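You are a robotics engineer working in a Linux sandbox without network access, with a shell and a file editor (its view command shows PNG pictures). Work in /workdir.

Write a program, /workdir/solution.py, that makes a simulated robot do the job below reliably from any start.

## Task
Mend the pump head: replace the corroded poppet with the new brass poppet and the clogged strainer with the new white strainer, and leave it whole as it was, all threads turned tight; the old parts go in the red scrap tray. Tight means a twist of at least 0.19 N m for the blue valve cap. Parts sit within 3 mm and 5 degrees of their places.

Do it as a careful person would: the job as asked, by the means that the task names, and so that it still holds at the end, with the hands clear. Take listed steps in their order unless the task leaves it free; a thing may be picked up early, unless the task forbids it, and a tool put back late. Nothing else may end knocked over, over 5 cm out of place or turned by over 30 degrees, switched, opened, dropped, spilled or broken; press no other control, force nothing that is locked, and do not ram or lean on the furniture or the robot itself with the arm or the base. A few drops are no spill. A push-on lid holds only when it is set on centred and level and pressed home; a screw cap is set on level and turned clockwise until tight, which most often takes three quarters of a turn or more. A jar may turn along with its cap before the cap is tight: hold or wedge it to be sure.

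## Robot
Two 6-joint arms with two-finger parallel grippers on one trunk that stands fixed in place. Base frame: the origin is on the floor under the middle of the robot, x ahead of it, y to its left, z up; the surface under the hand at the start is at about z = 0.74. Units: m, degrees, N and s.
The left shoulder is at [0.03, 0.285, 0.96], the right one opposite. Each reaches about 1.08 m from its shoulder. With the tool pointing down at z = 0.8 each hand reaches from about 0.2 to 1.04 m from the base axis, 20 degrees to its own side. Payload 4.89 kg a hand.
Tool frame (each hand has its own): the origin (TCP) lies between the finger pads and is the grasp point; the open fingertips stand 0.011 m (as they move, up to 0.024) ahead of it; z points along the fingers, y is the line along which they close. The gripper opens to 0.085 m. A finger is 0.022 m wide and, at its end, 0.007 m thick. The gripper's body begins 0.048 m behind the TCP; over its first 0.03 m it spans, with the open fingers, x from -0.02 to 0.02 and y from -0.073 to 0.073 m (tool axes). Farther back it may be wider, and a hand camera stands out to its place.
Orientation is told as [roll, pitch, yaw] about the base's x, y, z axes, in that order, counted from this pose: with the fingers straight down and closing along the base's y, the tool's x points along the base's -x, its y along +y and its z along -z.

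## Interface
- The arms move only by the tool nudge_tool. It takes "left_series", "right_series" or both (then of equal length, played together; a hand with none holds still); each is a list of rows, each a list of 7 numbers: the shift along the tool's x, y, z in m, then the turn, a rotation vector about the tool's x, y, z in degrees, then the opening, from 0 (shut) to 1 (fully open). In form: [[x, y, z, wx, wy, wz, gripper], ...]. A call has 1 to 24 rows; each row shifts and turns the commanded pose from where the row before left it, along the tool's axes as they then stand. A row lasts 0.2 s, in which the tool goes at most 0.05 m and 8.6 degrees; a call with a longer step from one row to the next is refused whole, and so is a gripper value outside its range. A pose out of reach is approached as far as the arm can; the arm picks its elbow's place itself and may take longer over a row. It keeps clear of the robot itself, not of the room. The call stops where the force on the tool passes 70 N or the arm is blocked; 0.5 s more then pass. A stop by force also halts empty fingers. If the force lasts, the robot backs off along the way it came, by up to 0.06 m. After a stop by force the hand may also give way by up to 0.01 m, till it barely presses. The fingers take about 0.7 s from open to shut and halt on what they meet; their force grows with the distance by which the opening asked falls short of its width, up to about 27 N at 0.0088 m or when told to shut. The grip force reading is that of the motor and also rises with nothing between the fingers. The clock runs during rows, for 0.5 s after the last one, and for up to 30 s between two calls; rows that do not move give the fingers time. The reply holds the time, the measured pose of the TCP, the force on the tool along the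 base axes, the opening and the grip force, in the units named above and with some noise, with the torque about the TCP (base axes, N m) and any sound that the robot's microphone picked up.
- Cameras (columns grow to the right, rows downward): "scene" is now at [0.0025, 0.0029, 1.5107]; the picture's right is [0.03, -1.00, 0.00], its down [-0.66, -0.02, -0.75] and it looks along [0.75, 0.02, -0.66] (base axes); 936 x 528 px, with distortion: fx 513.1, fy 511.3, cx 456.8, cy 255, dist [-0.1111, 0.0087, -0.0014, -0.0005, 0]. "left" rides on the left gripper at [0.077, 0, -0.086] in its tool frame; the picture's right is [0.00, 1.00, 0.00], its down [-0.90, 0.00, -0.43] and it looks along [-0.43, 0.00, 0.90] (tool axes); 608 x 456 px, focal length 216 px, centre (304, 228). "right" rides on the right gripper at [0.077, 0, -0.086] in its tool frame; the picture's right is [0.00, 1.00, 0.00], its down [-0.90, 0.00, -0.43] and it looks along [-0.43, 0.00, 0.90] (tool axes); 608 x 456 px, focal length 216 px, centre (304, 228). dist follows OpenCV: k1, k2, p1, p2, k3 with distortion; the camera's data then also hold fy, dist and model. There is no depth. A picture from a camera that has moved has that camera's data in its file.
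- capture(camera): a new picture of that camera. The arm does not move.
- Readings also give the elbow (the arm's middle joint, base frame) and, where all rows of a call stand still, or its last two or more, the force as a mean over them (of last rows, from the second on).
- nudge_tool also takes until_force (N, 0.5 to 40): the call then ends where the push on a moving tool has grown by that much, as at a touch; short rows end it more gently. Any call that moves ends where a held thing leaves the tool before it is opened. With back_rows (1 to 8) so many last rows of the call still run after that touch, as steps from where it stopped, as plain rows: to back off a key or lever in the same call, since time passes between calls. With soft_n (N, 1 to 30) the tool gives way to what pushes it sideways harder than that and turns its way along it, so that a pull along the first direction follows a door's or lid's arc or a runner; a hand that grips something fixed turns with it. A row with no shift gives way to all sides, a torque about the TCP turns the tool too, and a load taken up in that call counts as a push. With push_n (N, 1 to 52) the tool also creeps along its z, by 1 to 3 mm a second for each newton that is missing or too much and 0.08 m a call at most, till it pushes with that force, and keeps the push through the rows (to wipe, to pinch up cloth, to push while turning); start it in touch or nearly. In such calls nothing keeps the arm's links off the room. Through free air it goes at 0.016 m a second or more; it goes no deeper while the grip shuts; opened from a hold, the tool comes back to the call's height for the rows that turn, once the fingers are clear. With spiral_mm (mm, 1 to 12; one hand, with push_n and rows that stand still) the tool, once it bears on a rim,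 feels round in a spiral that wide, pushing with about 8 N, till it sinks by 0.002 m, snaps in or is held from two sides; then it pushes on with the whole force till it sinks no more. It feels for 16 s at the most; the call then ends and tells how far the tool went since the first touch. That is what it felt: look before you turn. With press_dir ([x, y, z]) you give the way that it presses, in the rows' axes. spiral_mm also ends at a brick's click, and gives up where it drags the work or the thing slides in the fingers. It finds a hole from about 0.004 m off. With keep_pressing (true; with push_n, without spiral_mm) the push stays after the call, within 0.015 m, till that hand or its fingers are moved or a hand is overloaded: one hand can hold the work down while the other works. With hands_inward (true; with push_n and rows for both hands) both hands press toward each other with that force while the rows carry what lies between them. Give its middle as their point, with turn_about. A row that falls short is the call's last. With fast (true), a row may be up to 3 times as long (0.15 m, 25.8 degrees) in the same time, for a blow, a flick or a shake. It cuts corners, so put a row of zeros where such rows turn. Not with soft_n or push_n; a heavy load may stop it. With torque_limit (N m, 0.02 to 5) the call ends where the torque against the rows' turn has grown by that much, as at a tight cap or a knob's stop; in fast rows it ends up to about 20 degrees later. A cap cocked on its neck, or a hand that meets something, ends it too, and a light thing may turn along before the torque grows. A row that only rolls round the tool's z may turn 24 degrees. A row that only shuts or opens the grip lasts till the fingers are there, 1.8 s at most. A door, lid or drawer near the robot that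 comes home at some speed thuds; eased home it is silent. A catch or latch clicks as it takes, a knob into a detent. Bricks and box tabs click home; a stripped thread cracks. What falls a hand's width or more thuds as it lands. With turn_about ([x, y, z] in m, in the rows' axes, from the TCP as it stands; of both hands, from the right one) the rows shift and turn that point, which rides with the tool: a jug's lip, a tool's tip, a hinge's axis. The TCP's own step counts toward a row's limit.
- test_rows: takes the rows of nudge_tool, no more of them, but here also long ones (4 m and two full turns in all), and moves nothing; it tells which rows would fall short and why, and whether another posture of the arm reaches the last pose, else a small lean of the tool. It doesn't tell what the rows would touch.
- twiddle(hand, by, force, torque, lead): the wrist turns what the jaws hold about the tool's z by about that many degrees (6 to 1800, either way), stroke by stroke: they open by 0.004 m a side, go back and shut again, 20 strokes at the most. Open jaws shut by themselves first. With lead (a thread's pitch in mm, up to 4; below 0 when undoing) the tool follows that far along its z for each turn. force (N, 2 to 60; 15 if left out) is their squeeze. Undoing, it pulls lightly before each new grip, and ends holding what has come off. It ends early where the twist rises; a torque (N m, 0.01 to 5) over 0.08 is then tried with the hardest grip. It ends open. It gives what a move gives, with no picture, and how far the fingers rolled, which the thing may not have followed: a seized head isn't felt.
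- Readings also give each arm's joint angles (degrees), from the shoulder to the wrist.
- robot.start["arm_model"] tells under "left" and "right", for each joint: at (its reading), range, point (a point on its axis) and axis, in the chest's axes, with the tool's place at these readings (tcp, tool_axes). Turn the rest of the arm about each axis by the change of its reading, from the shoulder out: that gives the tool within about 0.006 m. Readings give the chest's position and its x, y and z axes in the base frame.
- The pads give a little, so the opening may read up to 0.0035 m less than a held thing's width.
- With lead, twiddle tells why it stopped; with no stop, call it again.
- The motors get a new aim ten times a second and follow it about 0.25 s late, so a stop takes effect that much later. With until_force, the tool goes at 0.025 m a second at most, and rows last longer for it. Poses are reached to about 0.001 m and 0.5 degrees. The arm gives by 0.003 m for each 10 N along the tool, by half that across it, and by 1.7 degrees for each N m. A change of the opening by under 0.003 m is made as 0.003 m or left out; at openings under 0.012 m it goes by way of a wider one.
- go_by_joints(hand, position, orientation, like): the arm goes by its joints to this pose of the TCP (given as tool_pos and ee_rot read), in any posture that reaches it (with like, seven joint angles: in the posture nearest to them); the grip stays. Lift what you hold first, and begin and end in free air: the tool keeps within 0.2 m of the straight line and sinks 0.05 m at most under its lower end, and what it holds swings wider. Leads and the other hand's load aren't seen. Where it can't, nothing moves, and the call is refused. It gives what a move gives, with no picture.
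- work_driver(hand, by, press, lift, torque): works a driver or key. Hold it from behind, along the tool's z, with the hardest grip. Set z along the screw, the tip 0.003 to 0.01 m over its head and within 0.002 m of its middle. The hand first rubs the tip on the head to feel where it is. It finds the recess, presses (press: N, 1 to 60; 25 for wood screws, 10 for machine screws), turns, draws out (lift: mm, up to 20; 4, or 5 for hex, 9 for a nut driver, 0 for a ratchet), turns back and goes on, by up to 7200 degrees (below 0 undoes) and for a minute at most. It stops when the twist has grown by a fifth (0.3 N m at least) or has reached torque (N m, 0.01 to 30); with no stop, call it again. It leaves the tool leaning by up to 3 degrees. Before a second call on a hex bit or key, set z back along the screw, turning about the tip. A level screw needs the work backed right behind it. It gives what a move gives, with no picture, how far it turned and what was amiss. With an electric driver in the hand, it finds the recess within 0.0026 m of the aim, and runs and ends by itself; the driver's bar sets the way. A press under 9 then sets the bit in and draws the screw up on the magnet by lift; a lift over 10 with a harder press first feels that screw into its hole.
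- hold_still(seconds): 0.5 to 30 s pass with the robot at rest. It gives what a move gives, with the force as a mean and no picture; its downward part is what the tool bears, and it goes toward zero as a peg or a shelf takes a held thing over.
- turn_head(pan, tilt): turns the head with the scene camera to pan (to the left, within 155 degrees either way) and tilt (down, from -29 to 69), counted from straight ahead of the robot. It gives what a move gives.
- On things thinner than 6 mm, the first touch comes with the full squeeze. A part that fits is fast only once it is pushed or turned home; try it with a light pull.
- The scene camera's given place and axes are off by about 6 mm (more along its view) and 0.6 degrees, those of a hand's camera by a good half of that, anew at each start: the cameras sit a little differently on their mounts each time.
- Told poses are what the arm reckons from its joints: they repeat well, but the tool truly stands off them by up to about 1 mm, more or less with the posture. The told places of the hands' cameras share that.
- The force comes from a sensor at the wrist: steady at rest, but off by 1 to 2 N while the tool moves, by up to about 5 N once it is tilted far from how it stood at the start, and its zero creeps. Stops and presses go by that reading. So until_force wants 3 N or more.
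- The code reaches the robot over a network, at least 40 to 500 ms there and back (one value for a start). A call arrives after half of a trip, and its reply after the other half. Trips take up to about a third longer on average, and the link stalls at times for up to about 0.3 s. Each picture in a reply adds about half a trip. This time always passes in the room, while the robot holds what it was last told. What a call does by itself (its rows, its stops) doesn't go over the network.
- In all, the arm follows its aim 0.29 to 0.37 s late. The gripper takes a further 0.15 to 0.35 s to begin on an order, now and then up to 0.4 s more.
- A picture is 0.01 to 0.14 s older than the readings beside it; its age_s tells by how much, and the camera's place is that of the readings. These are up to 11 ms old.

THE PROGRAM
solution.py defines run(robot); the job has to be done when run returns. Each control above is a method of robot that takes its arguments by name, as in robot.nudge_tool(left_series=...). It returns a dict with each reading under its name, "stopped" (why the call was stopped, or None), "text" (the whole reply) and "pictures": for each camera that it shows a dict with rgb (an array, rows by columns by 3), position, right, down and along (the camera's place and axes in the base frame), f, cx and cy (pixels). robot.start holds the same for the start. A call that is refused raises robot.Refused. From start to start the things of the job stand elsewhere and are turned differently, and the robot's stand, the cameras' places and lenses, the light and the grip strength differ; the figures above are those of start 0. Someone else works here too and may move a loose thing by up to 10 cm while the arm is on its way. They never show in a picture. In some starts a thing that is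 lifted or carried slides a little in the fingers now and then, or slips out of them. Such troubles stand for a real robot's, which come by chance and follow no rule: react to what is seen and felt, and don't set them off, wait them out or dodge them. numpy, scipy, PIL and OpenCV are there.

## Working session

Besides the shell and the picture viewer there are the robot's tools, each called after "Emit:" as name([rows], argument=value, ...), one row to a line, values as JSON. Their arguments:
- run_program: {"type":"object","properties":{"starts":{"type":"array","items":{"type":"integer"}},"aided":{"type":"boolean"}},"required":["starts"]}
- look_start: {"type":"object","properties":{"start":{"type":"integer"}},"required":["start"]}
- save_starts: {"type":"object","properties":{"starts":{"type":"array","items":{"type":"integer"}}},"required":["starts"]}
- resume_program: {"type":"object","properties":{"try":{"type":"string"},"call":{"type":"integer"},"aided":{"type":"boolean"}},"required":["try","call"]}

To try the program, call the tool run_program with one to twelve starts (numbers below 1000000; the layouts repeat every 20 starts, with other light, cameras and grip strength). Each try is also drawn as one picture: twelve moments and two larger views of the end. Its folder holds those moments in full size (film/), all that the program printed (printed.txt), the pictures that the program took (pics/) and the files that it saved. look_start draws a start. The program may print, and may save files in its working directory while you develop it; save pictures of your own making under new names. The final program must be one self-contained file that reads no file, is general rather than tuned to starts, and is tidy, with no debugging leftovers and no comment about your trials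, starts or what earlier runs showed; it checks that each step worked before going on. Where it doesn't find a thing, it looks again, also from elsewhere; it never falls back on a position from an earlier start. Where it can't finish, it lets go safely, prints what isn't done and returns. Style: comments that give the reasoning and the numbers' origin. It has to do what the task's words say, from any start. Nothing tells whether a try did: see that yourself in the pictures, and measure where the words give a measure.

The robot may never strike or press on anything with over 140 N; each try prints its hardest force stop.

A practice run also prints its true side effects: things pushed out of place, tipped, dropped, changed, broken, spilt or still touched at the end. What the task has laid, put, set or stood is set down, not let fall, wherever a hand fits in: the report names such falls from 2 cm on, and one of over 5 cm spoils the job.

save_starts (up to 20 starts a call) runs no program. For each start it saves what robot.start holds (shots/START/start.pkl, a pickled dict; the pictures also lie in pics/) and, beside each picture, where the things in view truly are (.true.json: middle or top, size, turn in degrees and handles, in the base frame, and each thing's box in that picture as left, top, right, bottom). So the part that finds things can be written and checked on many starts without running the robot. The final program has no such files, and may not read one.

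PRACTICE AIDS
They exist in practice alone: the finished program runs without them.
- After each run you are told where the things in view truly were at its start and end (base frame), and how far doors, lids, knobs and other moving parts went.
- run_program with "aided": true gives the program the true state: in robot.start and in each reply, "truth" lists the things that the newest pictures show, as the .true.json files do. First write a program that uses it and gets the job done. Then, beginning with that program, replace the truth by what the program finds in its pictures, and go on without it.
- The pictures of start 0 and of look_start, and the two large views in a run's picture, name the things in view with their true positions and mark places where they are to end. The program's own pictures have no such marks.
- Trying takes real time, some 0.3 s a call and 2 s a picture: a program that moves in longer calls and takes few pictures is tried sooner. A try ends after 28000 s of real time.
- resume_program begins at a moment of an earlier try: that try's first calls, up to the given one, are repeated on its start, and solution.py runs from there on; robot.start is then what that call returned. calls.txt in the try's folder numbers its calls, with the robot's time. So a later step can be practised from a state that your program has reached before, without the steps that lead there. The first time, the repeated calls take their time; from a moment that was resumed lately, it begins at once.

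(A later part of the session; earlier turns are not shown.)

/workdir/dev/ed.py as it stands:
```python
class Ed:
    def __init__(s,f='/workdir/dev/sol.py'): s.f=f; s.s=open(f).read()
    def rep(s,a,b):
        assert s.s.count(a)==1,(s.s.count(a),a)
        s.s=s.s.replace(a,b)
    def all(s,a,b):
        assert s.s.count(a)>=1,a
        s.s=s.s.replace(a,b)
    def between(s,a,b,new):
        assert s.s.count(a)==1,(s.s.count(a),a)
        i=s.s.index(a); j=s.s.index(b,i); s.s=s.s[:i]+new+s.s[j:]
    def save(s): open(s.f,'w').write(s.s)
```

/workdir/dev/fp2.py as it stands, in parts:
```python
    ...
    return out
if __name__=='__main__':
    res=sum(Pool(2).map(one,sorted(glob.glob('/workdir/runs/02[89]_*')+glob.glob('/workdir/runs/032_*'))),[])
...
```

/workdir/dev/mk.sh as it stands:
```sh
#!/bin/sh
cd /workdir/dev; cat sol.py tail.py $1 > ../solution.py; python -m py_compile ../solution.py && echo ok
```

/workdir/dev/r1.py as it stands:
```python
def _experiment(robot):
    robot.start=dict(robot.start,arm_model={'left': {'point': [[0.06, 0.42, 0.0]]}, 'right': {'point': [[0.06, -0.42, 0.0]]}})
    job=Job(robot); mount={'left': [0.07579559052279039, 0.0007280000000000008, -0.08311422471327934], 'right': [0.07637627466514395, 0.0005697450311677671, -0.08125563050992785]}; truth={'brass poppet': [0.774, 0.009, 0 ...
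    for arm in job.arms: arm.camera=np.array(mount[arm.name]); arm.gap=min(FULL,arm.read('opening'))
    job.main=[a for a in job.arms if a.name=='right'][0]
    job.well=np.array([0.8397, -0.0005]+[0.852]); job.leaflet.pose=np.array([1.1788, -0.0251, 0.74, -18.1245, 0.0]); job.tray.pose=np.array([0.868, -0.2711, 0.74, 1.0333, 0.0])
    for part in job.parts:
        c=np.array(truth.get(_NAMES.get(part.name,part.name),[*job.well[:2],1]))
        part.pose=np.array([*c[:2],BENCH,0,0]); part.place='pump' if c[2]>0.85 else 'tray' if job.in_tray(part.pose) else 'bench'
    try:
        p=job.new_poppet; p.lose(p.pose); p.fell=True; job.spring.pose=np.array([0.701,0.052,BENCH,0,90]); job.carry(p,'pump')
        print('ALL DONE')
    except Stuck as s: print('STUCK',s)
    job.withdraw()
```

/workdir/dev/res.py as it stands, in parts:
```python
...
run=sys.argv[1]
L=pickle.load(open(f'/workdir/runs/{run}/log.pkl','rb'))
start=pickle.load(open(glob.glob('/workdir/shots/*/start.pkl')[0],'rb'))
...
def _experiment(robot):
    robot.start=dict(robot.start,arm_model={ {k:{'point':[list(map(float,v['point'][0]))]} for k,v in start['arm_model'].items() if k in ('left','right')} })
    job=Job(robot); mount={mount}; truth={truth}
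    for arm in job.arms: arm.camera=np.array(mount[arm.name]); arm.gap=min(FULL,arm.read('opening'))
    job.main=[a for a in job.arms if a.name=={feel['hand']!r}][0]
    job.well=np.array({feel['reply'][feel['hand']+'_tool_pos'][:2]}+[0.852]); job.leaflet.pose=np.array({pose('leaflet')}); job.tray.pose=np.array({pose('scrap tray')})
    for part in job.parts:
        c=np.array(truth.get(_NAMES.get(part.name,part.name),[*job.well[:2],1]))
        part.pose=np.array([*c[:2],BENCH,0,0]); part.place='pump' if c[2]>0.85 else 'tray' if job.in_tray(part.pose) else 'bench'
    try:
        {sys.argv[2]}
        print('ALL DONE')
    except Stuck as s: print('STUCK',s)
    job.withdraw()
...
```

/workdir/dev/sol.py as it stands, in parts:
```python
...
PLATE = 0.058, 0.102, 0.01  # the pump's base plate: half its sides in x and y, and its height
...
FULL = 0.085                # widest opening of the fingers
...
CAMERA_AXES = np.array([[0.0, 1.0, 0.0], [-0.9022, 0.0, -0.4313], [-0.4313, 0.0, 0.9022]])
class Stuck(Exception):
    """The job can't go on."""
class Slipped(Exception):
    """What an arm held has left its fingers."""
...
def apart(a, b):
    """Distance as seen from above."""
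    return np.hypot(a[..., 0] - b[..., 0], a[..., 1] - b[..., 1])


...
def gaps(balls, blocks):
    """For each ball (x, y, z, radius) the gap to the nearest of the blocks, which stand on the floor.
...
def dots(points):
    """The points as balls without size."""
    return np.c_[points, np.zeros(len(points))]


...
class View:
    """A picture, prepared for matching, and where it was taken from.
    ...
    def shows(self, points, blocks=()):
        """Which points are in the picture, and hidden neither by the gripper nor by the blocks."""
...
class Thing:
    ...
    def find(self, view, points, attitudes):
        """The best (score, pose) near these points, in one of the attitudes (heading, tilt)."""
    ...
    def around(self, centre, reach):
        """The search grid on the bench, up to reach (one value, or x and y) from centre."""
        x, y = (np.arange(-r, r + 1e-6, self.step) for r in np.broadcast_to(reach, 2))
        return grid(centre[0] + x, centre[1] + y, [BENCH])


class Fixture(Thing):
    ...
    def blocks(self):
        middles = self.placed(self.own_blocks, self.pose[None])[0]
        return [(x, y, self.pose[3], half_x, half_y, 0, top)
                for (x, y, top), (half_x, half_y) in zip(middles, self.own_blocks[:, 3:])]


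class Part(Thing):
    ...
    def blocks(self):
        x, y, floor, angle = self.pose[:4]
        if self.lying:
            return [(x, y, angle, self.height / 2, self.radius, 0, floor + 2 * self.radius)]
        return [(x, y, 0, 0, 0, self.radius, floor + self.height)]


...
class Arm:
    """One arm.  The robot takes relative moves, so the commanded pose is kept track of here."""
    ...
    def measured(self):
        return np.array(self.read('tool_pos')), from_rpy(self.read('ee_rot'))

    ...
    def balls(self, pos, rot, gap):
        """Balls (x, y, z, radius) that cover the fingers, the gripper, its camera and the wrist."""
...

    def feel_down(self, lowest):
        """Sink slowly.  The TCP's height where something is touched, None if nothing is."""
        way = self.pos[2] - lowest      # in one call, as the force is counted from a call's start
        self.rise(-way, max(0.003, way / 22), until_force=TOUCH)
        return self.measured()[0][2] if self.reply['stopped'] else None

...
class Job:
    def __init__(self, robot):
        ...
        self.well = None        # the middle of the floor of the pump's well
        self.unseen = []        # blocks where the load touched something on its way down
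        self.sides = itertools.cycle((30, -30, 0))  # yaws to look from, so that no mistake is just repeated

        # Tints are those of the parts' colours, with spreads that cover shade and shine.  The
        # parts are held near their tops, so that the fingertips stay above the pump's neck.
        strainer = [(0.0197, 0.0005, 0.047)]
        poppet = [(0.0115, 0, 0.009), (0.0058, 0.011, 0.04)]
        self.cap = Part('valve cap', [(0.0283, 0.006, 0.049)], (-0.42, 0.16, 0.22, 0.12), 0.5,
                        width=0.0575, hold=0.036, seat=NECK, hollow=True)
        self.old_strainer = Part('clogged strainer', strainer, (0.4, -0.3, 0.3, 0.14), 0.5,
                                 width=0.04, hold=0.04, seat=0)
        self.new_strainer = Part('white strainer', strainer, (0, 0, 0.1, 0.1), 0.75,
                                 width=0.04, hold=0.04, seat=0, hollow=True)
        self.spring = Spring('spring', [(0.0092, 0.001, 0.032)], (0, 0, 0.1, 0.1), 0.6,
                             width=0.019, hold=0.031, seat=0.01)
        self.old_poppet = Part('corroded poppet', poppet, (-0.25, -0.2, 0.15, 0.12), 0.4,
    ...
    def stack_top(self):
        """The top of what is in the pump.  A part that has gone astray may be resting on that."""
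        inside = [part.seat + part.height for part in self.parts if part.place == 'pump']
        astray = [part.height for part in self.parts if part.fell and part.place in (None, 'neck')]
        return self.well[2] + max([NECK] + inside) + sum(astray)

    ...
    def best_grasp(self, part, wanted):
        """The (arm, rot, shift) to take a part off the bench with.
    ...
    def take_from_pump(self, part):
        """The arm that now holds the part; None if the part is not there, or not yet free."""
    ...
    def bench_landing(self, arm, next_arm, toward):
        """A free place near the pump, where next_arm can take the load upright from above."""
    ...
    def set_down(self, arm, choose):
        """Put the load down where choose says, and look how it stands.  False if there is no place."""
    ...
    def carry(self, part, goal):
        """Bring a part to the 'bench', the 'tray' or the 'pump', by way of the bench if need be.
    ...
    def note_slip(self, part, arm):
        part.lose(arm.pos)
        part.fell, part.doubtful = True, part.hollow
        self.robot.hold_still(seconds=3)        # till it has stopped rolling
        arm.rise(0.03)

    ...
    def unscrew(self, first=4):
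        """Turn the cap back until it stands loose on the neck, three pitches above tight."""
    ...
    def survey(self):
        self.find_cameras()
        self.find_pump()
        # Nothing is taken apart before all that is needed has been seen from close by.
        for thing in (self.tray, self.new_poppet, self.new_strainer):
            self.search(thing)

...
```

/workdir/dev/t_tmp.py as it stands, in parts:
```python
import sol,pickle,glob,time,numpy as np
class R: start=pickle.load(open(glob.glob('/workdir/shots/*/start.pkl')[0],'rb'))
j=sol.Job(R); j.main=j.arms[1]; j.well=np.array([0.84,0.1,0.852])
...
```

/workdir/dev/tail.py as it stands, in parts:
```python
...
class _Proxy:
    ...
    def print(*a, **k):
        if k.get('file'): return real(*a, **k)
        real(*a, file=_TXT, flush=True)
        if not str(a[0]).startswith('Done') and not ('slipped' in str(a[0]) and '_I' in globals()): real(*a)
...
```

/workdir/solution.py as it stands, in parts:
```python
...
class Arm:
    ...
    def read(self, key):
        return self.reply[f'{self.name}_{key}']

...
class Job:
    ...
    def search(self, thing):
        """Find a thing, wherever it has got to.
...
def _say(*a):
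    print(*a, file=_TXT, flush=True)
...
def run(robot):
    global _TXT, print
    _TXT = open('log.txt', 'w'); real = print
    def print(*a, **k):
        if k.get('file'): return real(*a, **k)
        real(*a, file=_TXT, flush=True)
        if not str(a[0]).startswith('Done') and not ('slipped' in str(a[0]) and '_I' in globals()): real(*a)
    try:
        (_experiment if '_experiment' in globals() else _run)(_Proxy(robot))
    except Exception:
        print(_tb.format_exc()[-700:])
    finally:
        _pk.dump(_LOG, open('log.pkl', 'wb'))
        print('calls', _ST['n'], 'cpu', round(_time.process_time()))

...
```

```bash
cd /workdir/dev; cp sol_v4.py ../solution.py; awk '/SHOT/{tag=$0; sub(/.*\[/,"[",tag); n=0} /find brass/{n++; if(n==2) print tag, $0}' ../runs/042_start17/log.txt | sed -e 's/  */ /g' -e 's/find brass poppet//' -e 's/tilt 81.*//' | cut -c1-140 | head -40; grep -c close_on ../runs/042_start17/log.txt
```

```text
[picture<look<view_over<search_bench<search]  0.37 [ 0.7878 -0.0081 0.75 275.3542 100. ] err [ 13.8 -17.1] 
[picture<look<view_over<views<search_bench]  0.41 [ 0.7731 0.009 0.74 1.1347 100. ] err [-0.9 0. ] 
[picture<look<view_over<search_bench<search]  0.36 [ 0.7737 0.0027 0.74 176.3853 100. ] err [-0.3 -6.3] 
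[picture<look<view_over<search_bench<search]  0.36 [ 0.7863 0.0247 0.75 72.7258 100. ] err [12.3 15.7] 
[picture<look<view_over<views<search_bench]  0.36 [ 0.7808 0.0214 0.74 92.2125 100. ] err [ 6.8 12.4] 
[picture<look<view_over<search_bench<search]  0.35 [ 0.7737 0.0024 0.74 175.1728 100. ] err [-0.3 -6.6] 
[picture<look<view_over<search_bench<search]  0.35 [ 0.7743 0.0166 0.74 178.5888 100. ] err [0.3 7.6] 
[picture<look<view_over<views<search_bench]  0.32 [ 0.7791 0.0231 0.74 87.8112 100. ] err [ 5.1 14.1] 
[picture<look<view_over<search_bench<search]  0.35 [ 0.7737 0.0027 0.74 177.8368 100. ] err [-0.3 -6.3] 
[picture<look<view_over<search_bench<search]  0.36 [ 0.7801 0.0216 0.74 91.4704 100. ] err [ 6.1 12.6] 
[head_view<views<search_bench<search<carry]  0.41 [ 0.787 -0.0028 0.74 -3.5098 100. ] err [ 13. -11.8] 
[picture<look<view_over<search_bench<search]  0.41 [ 0.7752 0.0039 0.74 176.7667 100. ] err [ 1.2 -5.1] 
[picture<look<take_from_bench<carry]  0.47 [ 0.7751 0.0092 0.74 -2.7408 100. ] err [1.1 0.2] 
[picture<look<take_from_bench<carry]  0.24 [ 0.778 0.0003 0.74 171.3014 100. ] err [ 4. -8.7] 
[picture<look<view_over<search_bench<search]  0.35 [ 0.7792 0.0208 0.74 88.4579 100. ] err [ 5.2 11.8] 
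[picture<look<view_over<views<search_bench]  0.41 [ 0.7727 0.0088 0.74 1.4592 100. ] err [-1.3 -0.2] 
[picture<look<view_over<search_bench<search]  0.34 [ 0.7736 0.0031 0.74 176.511 100. ] err [-0.4 -5.9] 
[picture<look<view_over<search_bench<search]  0.37 [ 0.7785 0.0257 0.74 81.9613 100. ] err [ 4.5 16.7] 
[picture<look<view_over<views<search_bench]  0.36 [ 0.7807 0.0213 0.74 92.8 100. ] err [ 6.7 12.3] 
[picture<look<view_over<search_bench<search]  0.35 [ 0.7734 0.0028 0.74 177.1888 100. ] err [-0.6 -6.2] 
[picture<look<view_over<search_bench<search]  0.35 [ 0.7744 0.0169 0.74 178.92 100. ] err [0.4 7.9] 
[picture<look<view_over<views<search_bench]  0.33 [ 0.7794 0.0234 0.74 87.5357 100. ] err [ 5.4 14.4] 
[picture<look<view_over<search_bench<search]  0.36 [ 0.7734 0.0029 0.74 176.92 100. ] err [-0.6 -6.1] 
[picture<look<view_over<search_bench<search]  0.35 [ 0.7787 0.0213 0.74 84.1408 100. ] err [ 4.7 12.3] 
[head_view<views<search_bench<search<carry]  0.42 [ 0.787 -0.0028 0.74 -3.5098 100. ] err [ 13. -11.8] 
[picture<look<view_over<search_bench<search]  0.41 [ 0.7752 0.004 0.74 177.3792 100. ] err [ 1.2 -5. ] 
[picture<look<take_from_bench<carry]  0.45 [ 0.7754 0.0092 0.74 -3. 100. ] err [1.4 0.2] 
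[picture<look<take_from_bench<carry]  0.35 [ 0.7797 0.0237 0.74 82.352 100. ] err [ 5.7 14.7] 
[picture<look<view_over<search_bench<search]  0.33 [ 0.7787 0.0229 0.74 87.2458 100. ] err [ 4.7 13.9] 
[picture<look<view_over<views<search_bench]  0.41 [ 0.7725 0.009 0.74 1.1347 100. ] err [-1.5 0. ] 
[picture<look<view_over<search_bench<search]  0.36 [ 0.7736 0.0029 0.74 176.3814 100. ] err [-0.4 -6.1] 
[picture<look<view_over<search_bench<search]  0.39 [ 0.7791 0.0212 0.74 86.0755 100. ] err [ 5.1 12.2] 
[picture<look<view_over<views<search_bench]  0.36 [ 0.7751 0.0167 0.74 177.5133 100. ] err [1.1 7.7] 
[picture<look<view_over<search_bench<search]  0.36 [ 0.7737 0.0028 0.74 176.4285 100. ] err [-0.3 -6.2] 
[picture<look<view_over<search_bench<search]  0.34 [ 0.7744 0.0173 0.74 178.5408 100. ] err [0.4 8.3] 
[picture<look<view_over<views<search_bench]  0.33 [ 0.7795 0.0232 0.74 88.632 100. ] err [ 5.5 14.2] 
[picture<look<view_over<search_bench<search]  0.36 [ 0.7734 0.0031 0.74 177.6458 100. ] err [-0.6 -5.9] 
[picture<look<view_over<search_bench<search]  0.36 [ 0.7803 0.0218 0.74 92.0925 100. ] err [ 6.3 12.8] 
[head_view<views<search_bench<search<carry]  0.41 [ 0.7873 -0.0027 0.74 -3.5098 100. ] err [ 13.3 -11.7] 
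[picture<look<view_over<search_bench<search]  0.43 [ 0.7753 0.0041 0.74 177.7667 100. ] err [ 1.3 -4.9] 
0
```

```bash
cd /workdir/dev; cat > fp4.py <<'EOF'
import sol,pickle,glob,re,numpy as np,cv2,sys
from multiprocessing import Pool
class R: start=pickle.load(open(glob.glob('/workdir/shots/*/start.pkl')[0],'rb'))
N={'valve cap':'blue valve cap','spring':'valve spring'}
def one(run):
    L=pickle.load(open(run+'/log.pkl','rb')); out=[]
    feel=[e for e in L if e['kind']=='move' and 'feel_down' in e['tag']][0]
    j=sol.Job(R); j.well=np.array(feel['reply'][feel['hand']+'_tool_pos'][:2]+[0.852])
    for p in j.parts: p.place=None; p.pose=None
    S=[e for e in L if e['kind']=='shot' and e['pose'] is not None and ('view_over' in e['tag'] or 'take_from' in e['tag']) and sol.apart(e['pose'][0],j.well)<0.16]
    for e in S[::max(1,len(S)//6)]:
        pic=dict(e['pic'],rgb=cv2.imdecode(np.frombuffer(e['pic']['rgb'],np.uint8),1)[:,:,::-1]); pos,rot=e['pose']
        v=sol.View(pic,pos+rot@e['mount'],sol.CAMERA_AXES@rot.T)
        for p in j.parts:
            pts=p.around(j.well,sol.PLATE[:2])+sol.UP*0.01; B=j.blocks(p)
            pts=pts[(sol.gaps(sol.dots(pts+sol.UP*0.015),B)>p.radius/2)&v.shows(pts+sol.UP*0.02,B)]
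            s,pose=max(p.find(v,pts,sol.STANDING),p.find(v,pts,p.fallen),key=lambda f:f[0])
            if pose is None: continue
            near=[t['name'] for t in e['truth'] if 'centre' in t and t['centre'][2]<0.85 and sol.apart(np.array(t['centre']),pose)<0.05]
            if not near: out.append((p.name,s/p.enough))
    return out
if __name__=='__main__':
    res=sum(Pool(4).map(one,glob.glob('/workdir/runs/039_start*')),[])
    for n in sorted({n for n,_ in res}):
        s=np.array([x for m,x in res if m==n]); print(n,len(s),'share of threshold: median %.2f p95 %.2f max %.2f'%(np.median(s),np.percentile(s,95),s.max()))
EOF
timeout 560 python fp4.py
```

```text
brass poppet 77 share of threshold: median 0.40 p95 0.52 max 0.55
clogged strainer 78 share of threshold: median 0.19 p95 0.50 max 0.82
corroded poppet 75 share of threshold: median 0.44 p95 0.68 max 1.00
spring 77 share of threshold: median 0.87 p95 0.99 max 1.04
valve cap 78 share of threshold: median 0.29 p95 0.50 max 1.03
white strainer 81 share of threshold: median 0.62 p95 0.81 max 1.07
```

```bash
cd /workdir/dev; sed -e 's/+sol.UP\*0.01; B=/; B=/' fp4.py > fp5.py; timeout 560 python fp5.py; cat > e_tmp.py <<'EOF'
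from ed import Ed
e=Ed()
e.rep('''        """The (arm, rot, shift) to take a part off the bench with.

''','''        """The (arm, rot, shift) to take a part off the bench with; None if no hand gets at it.

''')
e.rep('''        if not options:
            raise Stuck(f'no hand can get at the {part.name}')
        return min(options, key=lambda option: option[0])[1:]
''','''        return min(options, key=lambda option: option[0])[1:] if options else None
''')
e.rep('''        arm, rot, shift = self.best_grasp(part, wanted)
''','''        grasp = self.best_grasp(part, wanted)
        if grasp is None:       # a look from another side may show that it lies otherwise
            part.place = None
            return None
        arm, rot, shift = grasp
''')
e.save()
EOF
python e_tmp.py; python -m py_compile sol.py && echo ok
```

```text
spring 79 share of threshold: median 0.89 p95 1.02 max 1.07
ok
```

```bash
cd /workdir/dev; sed -i 's/_SEED=3/_SEED=4/' inj3.py; ./mk.sh inj3.py
```

```text
ok
```

Emit:
run_program(starts=[12,13,14,15,16,17,18,19], aided=true)

```text
start 12: the program ran to its end; ended at 814 s after 362 calls; force stops 0; side effects: none; picture: runs/043_start12/film.png
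truly, at the start (base frame, m): brass poppet middle [0.686, 0.04, 0.76], turned 128.0 degrees; white strainer middle [0.952, 0.145, 0.763], turned 143.0 degrees; blue valve cap middle [0.84, -0.1, 0.881], turned -90.0 degrees; red scrap tray top [0.87, -0.37, 0.744], turned -90.0 degrees
truly, at the end (base frame, m): white strainer middle [0.84, -0.1, 0.875], turned 144.0 degrees; blue valve cap middle [0.84, -0.1, 0.881], turned -6.0 degrees; corroded poppet middle [0.87, -0.399, 0.764], turned 0.0 degrees; clogged strainer middle [0.87, -0.34, 0.767], turned -90.0 degrees; red scrap tray top [0.87, -0.37, 0.744], turned -90.0 degrees; red scrap tray middle [0.87, -0.37, 0.757], turned -90.0 degrees
calls 362 cpu 62

start 13: the program ran to its end; ended at 611 s after 283 calls; force stops 0; side effects: none; picture: runs/043_start13/film.png
truly, at the start (base frame, m): brass poppet middle [0.671, 0.031, 0.76], turned 11.0 degrees; white strainer middle [0.748, 0.218, 0.763], turned -143.0 degrees; blue valve cap middle [0.84, -0.05, 0.881], turned -90.0 degrees; red scrap tray top [0.87, -0.32, 0.744], turned -90.0 degrees
truly, at the end (base frame, m): white strainer middle [0.841, -0.05, 0.875], turned -178.0 degrees; blue valve cap middle [0.84, -0.05, 0.881], turned -7.0 degrees; corroded poppet middle [0.871, -0.291, 0.764], turned 0.0 degrees; clogged strainer middle [0.869, -0.35, 0.767], turned -90.0 degrees; red scrap tray top [0.87, -0.32, 0.744], turned -90.0 degrees
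calls 283 cpu 37

start 14: the program ran to its end; ended at 793 s after 337 calls; force stops 0; side effects: none; picture: runs/043_start14/film.png
truly, at the start (base frame, m): brass poppet middle [0.747, -0.032, 0.76], turned -51.0 degrees; white strainer middle [0.923, 0.131, 0.763], turned 147.0 degrees; blue valve cap middle [0.84, 0.0, 0.881], turned -90.0 degrees; red scrap tray top [0.87, -0.27, 0.744], turned -90.0 degrees
truly, at the end (base frame, m): white strainer middle [0.84, 0.0, 0.875], turned 146.0 degrees; blue valve cap middle [0.84, 0.0, 0.881], turned -7.0 degrees; corroded poppet middle [0.87, -0.316, 0.764], turned 173.0 degrees; clogged strainer middle [0.869, -0.255, 0.764], turned 0.0 degrees; red scrap tray top [0.87, -0.272, 0.744], turned -90.0 degrees
calls 337 cpu 48

start 15: the program ran to its end; ended at 304 s after 125 calls; force stops 0; side effects: rw cap on the floor; picture: runs/043_start15/film.png
truly, at the start (base frame, m): brass poppet middle [0.827, 0.28, 0.76], turned -13.0 degrees; white strainer middle [0.694, 0.208, 0.763], turned -100.0 degrees; blue valve cap middle [0.84, 0.0, 0.881], turned -90.0 degrees; red scrap tray top [0.87, -0.27, 0.744], turned -90.0 degrees
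truly, at the end (base frame, m): brass poppet middle [0.827, 0.28, 0.76], turned -13.0 degrees; white strainer middle [0.694, 0.208, 0.763], turned -100.0 degrees; blue valve cap middle [1.027, -0.615, 0.029], turned 102.0 degrees; clogged strainer middle [0.841, 0.0, 0.875], turned -90.0 degrees; red scrap tray top [0.87, -0.27, 0.744], turned -90.0 degrees
Stopped: the valve cap is nowhere to be seen.  Not done: take off the cap; scrap the clogged strainer; take out the spring; scrap the corroded poppet; fit the brass poppet; refit the spring; fit the white strainer; screw the cap tight; see that the old parts are in the tray.
calls 125 cpu 39

start 16: the program ran to its end; ended at 1048 s after 430 calls; force stops 0; side effects: none; picture: runs/043_start16/film.png
truly, at the start (base frame, m): brass poppet middle [0.827, 0.272, 0.76], turned 169.0 degrees; white strainer middle [0.81, 0.177, 0.763], turned 96.0 degrees; blue valve cap middle [0.84, 0.0, 0.881], turned -90.0 degrees; red scrap tray top [0.87, -0.27, 0.744], turned -90.0 degrees
truly, at the end (base frame, m): white strainer middle [0.84, -0.001, 0.875], turned -163.0 degrees; blue valve cap middle [0.84, 0.0, 0.881], turned -6.0 degrees; corroded poppet middle [0.871, -0.303, 0.764], turned -99.0 degrees; clogged strainer middle [0.868, -0.263, 0.764], turned -90.0 degrees; red scrap tray top [0.87, -0.27, 0.744], turned -90.0 degrees
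calls 430 cpu 110

start 17: the program ran to its end; ended at 331 s after 134 calls; force stops 0; side effects: rw cap on the floor; picture: runs/043_start17/film.png
truly, at the start (base frame, m): brass poppet middle [0.735, 0.02, 0.76], turned 34.0 degrees; white strainer middle [0.79, 0.172, 0.763], turned -16.0 degrees; blue valve cap middle [0.84, 0.0, 0.881], turned -90.0 degrees; red scrap tray top [0.87, -0.27, 0.744], turned -90.0 degrees; red scrap tray middle [0.87, -0.27, 0.757], turned -90.0 degrees
truly, at the end (base frame, m): brass poppet middle [0.735, 0.02, 0.76], turned 34.0 degrees; white strainer middle [0.79, 0.172, 0.763], turned -16.0 degrees; clogged strainer middle [0.84, 0.0, 0.875], turned -90.0 degrees; red scrap tray top [0.87, -0.27, 0.744], turned -90.0 degrees
Stopped: the valve cap is nowhere to be seen.  Not done: take off the cap; scrap the clogged strainer; take out the spring; scrap the corroded poppet; fit the brass poppet; refit the spring; fit the white strainer; screw the cap tight; see that the old parts are in the tray.
calls 134 cpu 40

start 18: the program ran to its end; ended at 965 s after 411 calls; force stops 0; side effects: none; picture: runs/043_start18/film.png
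truly, at the start (base frame, m): brass poppet middle [0.839, 0.178, 0.76], turned 96.0 degrees; white strainer middle [0.917, 0.095, 0.763], turned 146.0 degrees; blue valve cap middle [0.84, -0.05, 0.881], turned -90.0 degrees; red scrap tray top [0.87, -0.32, 0.744], turned -90.0 degrees
truly, at the end (base frame, m): brass poppet middle [0.84, -0.05, 0.872], turned 98.0 degrees; valve spring middle [0.84, -0.05, 0.878], turned -90.0 degrees; white strainer middle [0.84, -0.05, 0.875], turned 130.0 degrees; blue valve cap middle [0.84, -0.05, 0.881], turned -6.0 degrees; corroded poppet middle [0.869, -0.356, 0.753], turned 53.0 degrees; clogged strainer middle [0.866, -0.292, 0.767], turned 3.0 degrees; red scrap tray top [0.87, -0.325, 0.744], turned -89.0 degrees
calls 411 cpu 76

start 19: the program ran to its end; ended at 639 s after 282 calls; force stops 0; side effects: none; picture: runs/043_start19/film.png
truly, at the start (base frame, m): brass poppet middle [0.718, 0.03, 0.76], turned 124.0 degrees; white strainer middle [0.81, 0.12, 0.763], turned 101.0 degrees; blue valve cap middle [0.84, -0.05, 0.881], turned -90.0 degrees; red scrap tray top [0.87, -0.32, 0.744], turned -90.0 degrees
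truly, at the end (base frame, m): white strainer middle [0.84, -0.051, 0.875], turned 132.0 degrees; blue valve cap middle [0.84, -0.05, 0.881], turned -3.0 degrees; corroded poppet middle [0.869, -0.292, 0.764], turned 180.0 degrees; clogged strainer middle [0.87, -0.35, 0.767], turned -90.0 degrees; red scrap tray top [0.87, -0.32, 0.744], turned -90.0 degrees
calls 282 cpu 40
```

```bash
cd /workdir/dev; cp sol_v4.py ../solution.py; cat > fell.py <<'EOF'
import glob,re,numpy as np,pickle
rows=[]
for d in sorted(glob.glob('/workdir/runs/0[234]*')):
    try: txt=open(d+'/log.txt').read()
    except: continue
    if 'INJECT' not in txt or int(d.split('/')[-1][:3]) not in (27,28,29,32,39,43): continue
    ev=list(re.finditer(r'INJECT (.*) row',txt))
    for k,m in enumerate(ev):
        seg=txt[m.end():ev[k+1].start() if k+1<len(ev) else None]
        at=re.search(r'\[(\S+) (\S+) (\S+)\]',seg.replace(',','')); at=np.array(at.groups(),float)
        f=re.search(r'FELL '+m.group(1)+r' from \[([^\]]*)\] to \[([^\]]*)\] tilt (\d+)',seg)
        tag=re.search(r'\[([a-z_<]+)\]',seg).group(1)
        if f: a,b=np.array(f.group(1).split(),float),np.array(f.group(2).split(),float); off=b[2]<-0.1; dist=np.hypot(*(a-b)[:2])
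        else: a=at*np.nan; off='nowhere' in seg; dist=np.nan
        rows.append((d.split('/')[-1],m.group(1),tag,a,at[2],off,dist))
print(len(rows),sum(r[5] for r in rows))
for n in sorted({r[1] for r in rows}):
    R=[r for r in rows if r[1]==n]; print(n,len(R),'off',sum(r[5] for r in R),'dist',np.round(sorted(r[6] for r in R),2).tolist())
for r in rows:
    if r[5] or r[1]=='valve cap': print(r[0],r[1],r[2][:34],r[3].round(3),round(r[4],3),'OFF' if r[5] else round(r[6],2))
EOF
python fell.py
```

```text
97 8
brass poppet 13 off 1 dist [0.02, 0.02, 0.02, 0.03, 0.04, 0.05, 0.05, 0.06, 0.07, 0.09, 0.1, 0.11, 0.99]
clogged strainer 24 off 1 dist [0.0, 0.0, 0.0, 0.0, 0.01, 0.02, 0.04, 0.05, 0.05, 0.06, 0.06, 0.06, 0.06, 0.07, 0.07, 0.08, 0.09, 0.11, 0.16, 0.19, 0.2, 0.24, 0.27, 1.2]
corroded poppet 16 off 0 dist [0.0, 0.03, 0.04, 0.04, 0.04, 0.05, 0.05, 0.05, 0.06, 0.07, 0.07, 0.08, 0.08, 0.09, 0.13, 0.22]
spring 20 off 0 dist [0.01, 0.02, 0.02, 0.03, 0.03, 0.03, 0.03, 0.03, 0.03, 0.04, 0.04, 0.04, 0.04, 0.04, 0.05, 0.05, 0.11, 0.11, 0.17, 0.17]
valve cap 15 off 6 dist [0.0, 0.0, 0.0, 0.01, 0.02, 0.03, 0.04, 0.07, 0.12, 0.49, 0.56, 0.64, 0.67, 1.16, 1.88]
white strainer 9 off 0 dist [0.02, 0.03, 0.03, 0.03, 0.04, 0.05, 0.12, 0.15, 0.19]
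029_start1 clogged strainer go<cross<travel<set_down<carry [-0.029 -0.075  0.093] 0.945 OFF
029_start5 valve cap go<cross<travel<set_down<carry [-0.083 -0.033  0.103] 0.955 OFF
029_start6 valve cap go<cross<travel<set_down<carry [-0.075  0.     0.111] 0.962 OFF
032_start15 valve cap go<rise<lift_out<take_from_pump<ca [-0.     0.     0.097] 0.95 0.0
032_start16 valve cap go<cross<travel<set_down<carry [-0.084  0.     0.071] 0.924 0.07
032_start19 valve cap go<cross<travel<set_down<carry [-0.075 -0.01   0.111] 0.963 OFF
032_start21 valve cap go<cross<travel<insert<carry [-0.075  0.     0.113] 0.965 0.01
032_start21 valve cap go<cross<travel<insert<carry [-0.082  0.     0.07 ] 0.922 0.0
032_start22 valve cap go<cross<travel<set_down<carry [-0.005  0.1    0.047] 0.899 0.04
032_start23 valve cap go<cross<travel<set_down<carry [-0.006  0.12   0.035] 0.888 0.12
039_start0 valve cap go<cross<travel<set_down<carry [-0.084 -0.045  0.041] 0.894 OFF
039_start2 valve cap go<cross<travel<set_down<carry [-0.     0.02   0.113] 0.965 0.02
039_start2 valve cap go<rise<lift_out<take_from_pump<ca [0.    0.    0.105] 0.957 0.0
039_start4 brass poppet go<cross<travel<insert<carry [0.001 0.    0.081] 0.933 OFF
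039_start8 valve cap go<cross<travel<set_down<carry [-0.112  0.     0.016] 0.868 0.03
043_start15 valve cap go<cross<travel<set_down<carry [-0.085 -0.     0.072] 0.925 OFF
043_start17 valve cap go<cross<travel<set_down<carry [-0.1   -0.053  0.026] 0.879 OFF
```

```bash
cd /workdir/dev; cp sol.py sol_v5d.py; cat > d1.py <<'EOF'

# ---- experiment: drop the cap on its way from the pump to the bench, on two paths
_V = dict(wide=False, left=None)
_way = Job.way
def _wide_way(self, arm, pos, rot, gap):
    if not (arm.load and _V['wide']): return _way(self, arm, pos, rot, gap)
    global room
    shaft = np.array([(*self.well[:2], 0, *PLATE[:2], 0, self.stack_top())]); plain = room
    def _room(balls, blocks): return min(plain(balls, blocks), plain(balls[balls[:, 3] == 0], shaft))
    room = _room
    try: return _way(self, arm, pos, rot, gap)
    finally: room = plain
Job.way = _wide_way
_send = Arm.send
def _inj_send(self, rows, **options):
    if self.load and _V['left'] is not None and not options:
        k = int(1 + _V['left'] * (len(rows) - 2)); _V['left'] = None
        wide = min(1, (self.read('opening') + 0.008) / FULL)
        series = [[*map(float, row), self.gap / FULL if i < k else wide] for i, row in enumerate(rows[:k + 3])]
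        pos, rot = self.measured(); _V['at'] = pos + rot @ np.sum([r[:3] for r in rows[:k + 1]], 0); _V['k'] = (k, len(rows))
        self.robot.nudge_tool(**{f'{self.name}_series': series})
        self.robot.nudge_tool(**{f'{self.name}_series': [[0, 0, 0, 0, 0, 0, wide]] * 2})
        self.reply = self.robot.nudge_tool(**{f'{self.name}_series': [[0, 0, 0, 0, 0, 0, self.gap / FULL]]})
        self.pos, self.rot = self.measured()
        raise Slipped(self)
    return _send(self, rows, **options)
Arm.send = _inj_send
def _experiment(robot):
    job = Job(robot); rng = np.random.default_rng(int(robot.start['pictures']['scene']['rgb'].sum()) + _SEED)
    job.survey(); job.unscrew(); cap = job.cap; first = rng.integers(2)
    try:
        for trial in range(6):
            _V['wide'] = bool((trial + first) % 2)
            try:
                arm = job.take_from_pump(cap)
                if arm is None: continue
                _V['left'] = rng.random()
                job.set_down(arm, lambda: job.bench_landing(arm, arm, job.well))
            except Slipped as slip:
                job.note_slip(cap, slip.arm)
            if _V['left'] is not None or 'at' not in _V: _V['left'] = None; job.carry(cap, 'pump'); continue
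            at = _V.pop('at'); _ST['truth'].pop('blue valve cap', None)
            try: job.search(cap)
            finally:
                t = _ST['truth'].get('blue valve cap'); c = np.array(t['centre']) if t else np.zeros(3)
                _say('DROP', 'wide' if _V['wide'] else 'near', _V['k'], (at - job.well).round(3), 'OFF' if c[2] < 0.7 else 'on', 'dist %.2f' % apart(c, at), 'tilt', t and t['tilt'])
            job.carry(cap, 'pump')
    except Stuck as s: _say('STUCK', s)
_SEED = 1
EOF
./mk.sh d1.py; sed -i "s/^        print('calls'/        0 and print('calls'/" ../solution.py; sed -i "s/('slipped' in str(a\[0\]) and '_I' in globals())/('slipped' in str(a[0]))/" ../solution.py
```

```text
ok
```

Emit:
run_program(starts=[0,1,2,3,4,5,6,7,8,9,10,11], aided=true)

```text
start 0: the program ran to its end; ended at 656 s after 251 calls; force stops 0; side effects: rw cap on the floor; picture: runs/044_start0/film.png
truly, at the start (base frame, m): brass poppet middle [0.742, 0.006, 0.76], turned -29.0 degrees; white strainer middle [0.864, 0.215, 0.763], turned -144.0 degrees; blue valve cap middle [0.84, 0.0, 0.881], turned -90.0 degrees; red scrap tray top [0.87, -0.27, 0.744], turned -90.0 degrees; red scrap tray middle [0.87, -0.27, 0.757], turned -90.0 degrees
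truly, at the end (base frame, m): brass poppet middle [0.744, 0.007, 0.76], turned -24.0 degrees; white strainer middle [0.864, 0.215, 0.763], turned -144.0 degrees; clogged strainer middle [0.84, 0.0, 0.875], turned -90.0 degrees; red scrap tray top [0.87, -0.271, 0.744], turned -90.0 degrees; leaflet middle [1.164, 0.058, 0.873], turned -81.0 degrees; red scrap tray middle [0.87, -0.271, 0.757], turned -90.0 degrees

start 1: the program ran to its end; ended at 302 s after 120 calls; force stops 0; side effects: rw cap on the floor; picture: runs/044_start1/film.png
truly, at the start (base frame, m): brass poppet middle [0.873, 0.259, 0.76], turned 50.0 degrees; white strainer middle [0.766, 0.254, 0.763], turned -147.0 degrees; blue valve cap middle [0.84, 0.1, 0.881], turned -90.0 degrees; red scrap tray top [0.87, -0.17, 0.744], turned -90.0 degrees
truly, at the end (base frame, m): brass poppet middle [0.873, 0.259, 0.76], turned 50.0 degrees; white strainer middle [0.766, 0.254, 0.763], turned -147.0 degrees; blue valve cap middle [0.254, 0.101, 0.029], turned -67.0 degrees; clogged strainer middle [0.84, 0.1, 0.875], turned -90.0 degrees; red scrap tray top [0.87, -0.17, 0.744], turned -90.0 degrees; leaflet middle [1.139, 0.149, 0.873], turned -104.0 degrees; red scrap tray middle [0.87, -0.17, 0.757], turned -90.0 degrees

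start 2: the program ran to its end; ended at 990 s after 399 calls; force stops 0; side effects: none; picture: runs/044_start2/film.png
truly, at the start (base frame, m): brass poppet middle [0.732, 0.16, 0.76], turned 56.0 degrees; white strainer middle [0.781, 0.103, 0.763], turned 72.0 degrees; blue valve cap middle [0.89, 0.15, 0.881], turned -90.0 degrees; red scrap tray top [0.92, -0.12, 0.744], turned -90.0 degrees
truly, at the end (base frame, m): brass poppet middle [0.732, 0.16, 0.76], turned 56.0 degrees; white strainer middle [0.781, 0.103, 0.763], turned 72.0 degrees; blue valve cap middle [0.89, 0.15, 0.887], turned -49.0 degrees; red scrap tray top [0.92, -0.12, 0.744], turned -90.0 degrees; leaflet middle [1.174, 0.276, 0.873], turned -84.0 degrees; red scrap tray middle [0.92, -0.12, 0.757], turned -90.0 degrees

start 3: the program ran to its end; ended at 299 s after 127 calls; force stops 0; side effects: rw cap on the floor; picture: runs/044_start3/film.png
truly, at the start (base frame, m): brass poppet middle [0.733, 0.068, 0.76], turned -102.0 degrees; white strainer middle [0.799, 0.37, 0.763], turned 96.0 degrees; blue valve cap middle [0.84, 0.05, 0.881], turned -90.0 degrees; red scrap tray top [0.87, -0.22, 0.744], turned -90.0 degrees
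truly, at the end (base frame, m): brass poppet middle [0.733, 0.068, 0.76], turned -102.0 degrees; white strainer middle [0.799, 0.37, 0.763], turned 96.0 degrees; clogged strainer middle [0.84, 0.05, 0.875], turned -90.0 degrees; red scrap tray top [0.87, -0.22, 0.744], turned -90.0 degrees; red scrap tray middle [0.87, -0.22, 0.757], turned -90.0 degrees; leaflet middle [1.165, 0.174, 0.873], turned -82.0 degrees

start 4: the program ran to its end; ended at 656 s after 278 calls; force stops 0; side effects: rw cap on the floor; picture: runs/044_start4/film.png
truly, at the start (base frame, m): brass poppet middle [0.849, 0.082, 0.76], turned -12.0 degrees; white strainer middle [0.928, 0.082, 0.763], turned -63.0 degrees; blue valve cap middle [0.84, -0.05, 0.881], turned -90.0 degrees; red scrap tray top [0.87, -0.32, 0.744], turned -90.0 degrees; red scrap tray middle [0.87, -0.32, 0.757], turned -90.0 degrees
truly, at the end (base frame, m): brass poppet middle [0.849, 0.082, 0.76], turned -12.0 degrees; white strainer middle [0.928, 0.082, 0.763], turned -63.0 degrees; blue valve cap middle [0.889, 0.023, 0.024], turned -7.0 degrees; clogged strainer middle [0.84, -0.05, 0.875], turned -90.0 degrees; red scrap tray top [0.87, -0.32, 0.744], turned -90.0 degrees; leaflet middle [1.152, -0.147, 0.873], turned -104.0 degrees; red scrap tray middle [0.87, -0.32, 0.757], turned -90.0 degrees

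start 5: the program ran to its end; ended at 923 s after 349 calls; force stops 0; side effects: rw cap was dropped, not set down; picture: runs/044_start5/film.png
truly, at the start (base frame, m): brass poppet middle [0.858, 0.23, 0.76], turned -49.0 degrees; white strainer middle [0.734, 0.099, 0.763], turned -177.0 degrees; blue valve cap middle [0.84, 0.05, 0.881], turned -90.0 degrees; red scrap tray top [0.87, -0.22, 0.744], turned -90.0 degrees
truly, at the end (base frame, m): brass poppet middle [0.858, 0.23, 0.76], turned -49.0 degrees; white strainer middle [0.734, 0.099, 0.763], turned -177.0 degrees; blue valve cap middle [0.84, 0.05, 0.887], turned -87.0 degrees; clogged strainer middle [0.84, 0.05, 0.875], turned -90.0 degrees; red scrap tray top [0.87, -0.22, 0.744], turned -90.0 degrees; leaflet middle [1.123, 0.168, 0.873], turned -80.0 degrees; red scrap tray middle [0.87, -0.22, 0.757], turned -90.0 degrees

start 6: the program ran to its end; ended at 474 s after 193 calls; force stops 0; side effects: rw cap on the floor; picture: runs/044_start6/film.png
truly, at the start (base frame, m): brass poppet middle [0.731, 0.139, 0.76], turned -141.0 degrees; white strainer middle [0.919, -0.102, 0.763], turned -41.0 degrees; blue valve cap middle [0.84, 0.0, 0.881], turned -90.0 degrees; red scrap tray top [0.87, -0.27, 0.744], turned -90.0 degrees
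truly, at the end (base frame, m): brass poppet middle [0.731, 0.139, 0.76], turned -141.0 degrees; white strainer middle [0.919, -0.102, 0.763], turned -41.0 degrees; blue valve cap middle [0.491, 0.021, 0.029], turned -81.0 degrees; clogged strainer middle [0.84, 0.0, 0.875], turned -90.0 degrees; red scrap tray top [0.87, -0.27, 0.744], turned -90.0 degrees; leaflet middle [1.123, -0.072, 0.873], turned -74.0 degrees; red scrap tray middle [0.87, -0.27, 0.757], turned -90.0 degrees

start 7: the program ran to its end; ended at 932 s after 339 calls; force stops 0; side effects: rw cap on the floor; picture: runs/044_start7/film.png
truly, at the start (base frame, m): brass poppet middle [0.665, -0.004, 0.76], turned 114.0 degrees; white strainer middle [0.73, 0.133, 0.763], turned 137.0 degrees; blue valve cap middle [0.84, 0.0, 0.881], turned -90.0 degrees; red scrap tray top [0.87, -0.27, 0.744], turned -90.0 degrees; red scrap tray middle [0.87, -0.27, 0.757], turned -90.0 degrees
truly, at the end (base frame, m): brass poppet middle [0.665, -0.004, 0.76], turned 114.0 degrees; white strainer middle [0.73, 0.133, 0.763], turned 137.0 degrees; blue valve cap middle [0.395, -0.07, 0.029], turned 159.0 degrees; clogged strainer middle [0.84, 0.0, 0.875], turned -90.0 degrees; red scrap tray top [0.87, -0.27, 0.744], turned -90.0 degrees; red scrap tray middle [0.87, -0.27, 0.757], turned -90.0 degrees; leaflet middle [1.181, 0.064, 0.873], turned -76.0 degrees

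start 8: the program ran to its end; ended at 460 s after 190 calls; force stops 0; side effects: rw cap on the floor; picture: runs/044_start8/film.png
truly, at the start (base frame, m): brass poppet middle [0.884, 0.236, 0.76], turned 8.0 degrees; white strainer middle [0.799, 0.2, 0.763], turned 32.0 degrees; blue valve cap middle [0.84, 0.0, 0.881], turned -90.0 degrees; red scrap tray top [0.87, -0.27, 0.744], turned -90.0 degrees; red scrap tray middle [0.87, -0.27, 0.757], turned -90.0 degrees
truly, at the end (base frame, m): brass poppet middle [0.884, 0.236, 0.76], turned 8.0 degrees; white strainer middle [0.799, 0.2, 0.763], turned 32.0 degrees; blue valve cap middle [0.29, 0.027, 0.029], turned -115.0 degrees; clogged strainer middle [0.84, 0.0, 0.875], turned -90.0 degrees; red scrap tray top [0.87, -0.27, 0.744], turned -90.0 degrees; leaflet middle [1.098, 0.123, 0.873], turned -85.0 degrees; red scrap tray middle [0.87, -0.27, 0.757], turned -90.0 degrees

start 9: the program ran to its end; ended at 663 s after 264 calls; force stops 0; side effects: rw cap on the floor; rw cap was dropped, not set down; picture: runs/044_start9/film.png
truly, at the start (base frame, m): brass poppet middle [0.744, 0.143, 0.76], turned 54.0 degrees; white strainer middle [0.967, 0.096, 0.763], turned -10.0 degrees; blue valve cap middle [0.84, -0.05, 0.881], turned -90.0 degrees; red scrap tray top [0.87, -0.32, 0.744], turned -90.0 degrees
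truly, at the end (base frame, m): brass poppet middle [0.744, 0.143, 0.76], turned 54.0 degrees; white strainer middle [0.967, 0.096, 0.763], turned -10.0 degrees; clogged strainer middle [0.84, -0.05, 0.875], turned -90.0 degrees; red scrap tray top [0.87, -0.32, 0.744], turned -90.0 degrees; leaflet middle [1.146, -0.132, 0.873], turned -77.0 degrees; red scrap tray middle [0.87, -0.32, 0.757], turned -90.0 degrees

start 10: the program ran to its end; ended at 308 s after 126 calls; force stops 0; side effects: rw cap on the floor; picture: runs/044_start10/film.png
truly, at the start (base frame, m): brass poppet middle [0.871, 0.24, 0.76], turned -47.0 degrees; white strainer middle [0.71, -0.084, 0.763], turned -89.0 degrees; blue valve cap middle [0.84, 0.0, 0.881], turned -90.0 degrees; red scrap tray top [0.87, -0.27, 0.744], turned -90.0 degrees
truly, at the end (base frame, m): brass poppet middle [0.871, 0.24, 0.76], turned -47.0 degrees; white strainer middle [0.71, -0.084, 0.763], turned -89.0 degrees; clogged strainer middle [0.84, 0.0, 0.875], turned -88.0 degrees; red scrap tray top [0.87, -0.27, 0.744], turned -90.0 degrees; leaflet middle [1.158, -0.029, 0.873], turned -79.0 degrees; red scrap tray middle [0.87, -0.27, 0.757], turned -90.0 degrees

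start 11: the program ran to its end; ended at 657 s after 274 calls; force stops 0; side effects: none; picture: runs/044_start11/film.png
truly, at the start (base frame, m): brass poppet middle [0.81, 0.152, 0.76], turned -95.0 degrees; white strainer middle [0.742, 0.226, 0.763], turned 176.0 degrees; blue valve cap middle [0.84, 0.0, 0.881], turned -90.0 degrees; red scrap tray top [0.87, -0.27, 0.744], turned -90.0 degrees
truly, at the end (base frame, m): brass poppet middle [0.81, 0.152, 0.76], turned -95.0 degrees; white strainer middle [0.742, 0.226, 0.763], turned 176.0 degrees; blue valve cap middle [0.84, 0.0, 0.887], turned 47.0 degrees; clogged strainer middle [0.84, 0.0, 0.875], turned -90.0 degrees; red scrap tray top [0.87, -0.27, 0.744], turned -90.0 degrees; leaflet middle [1.102, 0.017, 0.873], turned -93.0 degrees; red scrap tray middle [0.87, -0.27, 0.757], turned -90.0 degrees
```

```bash
cd /workdir/dev; cp sol_v4.py ../solution.py; for s in 0 1 2 3 4 5 6 7 8 9 10 11; do grep -h "^DROP\|^STUCK" ../runs/044_start$s/log.txt | grep -v "nowhere" | sed "s/^/$s /"; done | sort -k3,3 -k4,4 | cut -c1-100
```

```text
10 DROP near (1, 13) [-0.017  0.005  0.112] OFF dist 1.16 tilt 90
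6 DROP near (4, 12) [-0.074  0.001  0.111] OFF dist 0.28 tilt 90
6 DROP near (4, 12) [-0.075 -0.     0.111] on dist 0.01 tilt 0
7 DROP near (6, 12) [-0.081 -0.05   0.029] OFF dist 0.36 tilt 90
11 DROP near (8, 12) [-0.131  0.001 -0.   ] on dist 0.02 tilt 0
11 DROP near (8, 12) [-0.132  0.001 -0.   ] on dist 0.01 tilt 0
7 DROP near (8, 12) [-0.114 -0.069  0.001] on dist 0.13 tilt 180
11 DROP near (9, 12) [-0.151  0.001 -0.015] on dist 0.00 tilt 0
7 DROP near (9, 12) [-0.131 -0.079 -0.016] on dist 0.05 tilt 90
2 DROP wide (10, 15) [-0.01   0.173  0.034] on dist 0.00 tilt 0
0 DROP wide (12, 14) [-0.15  -0.079 -0.018] OFF dist 2.15 tilt 90
2 DROP wide (13, 15) [-0.01   0.2   -0.018] on dist 0.00 tilt 0
4 DROP wide (2, 13) [-0.037  0.     0.113] OFF dist 0.11 tilt 0
4 DROP wide (2, 13) [-0.038 -0.001  0.113] on dist 0.21 tilt 89
3 DROP wide (3, 15) [-0.003  0.06   0.113] OFF dist 1.65 tilt 90
8 DROP wide (3, 13) [-0.056  0.     0.115] OFF dist 0.49 tilt 90
9 DROP wide (3, 13) [-0.056  0.001  0.115] OFF dist 1.81 tilt 90
1 DROP wide (4, 13) [-0.075  0.     0.114] OFF dist 0.51 tilt 90
9 DROP wide (4, 13) [-0.075  0.001  0.113] on dist 0.02 tilt 0
9 DROP wide (4, 13) [-0.075 -0.     0.113] on dist 0.01 tilt 0
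0 DROP wide (5, 14) [-0.083 -0.044  0.114] on dist 0.11 tilt 180
2 DROP wide (5, 15) [-0.004  0.1    0.113] on dist 0.26 tilt 0
5 DROP wide (5, 14) [-0.083 -0.034  0.113] on dist 0.00 tilt 0
5 DROP wide (6, 14) [-0.099 -0.04   0.112] on dist 0.19 tilt 90
5 DROP wide (7, 14) [-0.105 -0.042  0.078] on dist 0.00 tilt 0
8 DROP wide (9, 13) [-0.132  0.001 -0.001] on dist 0.00 tilt 0
```

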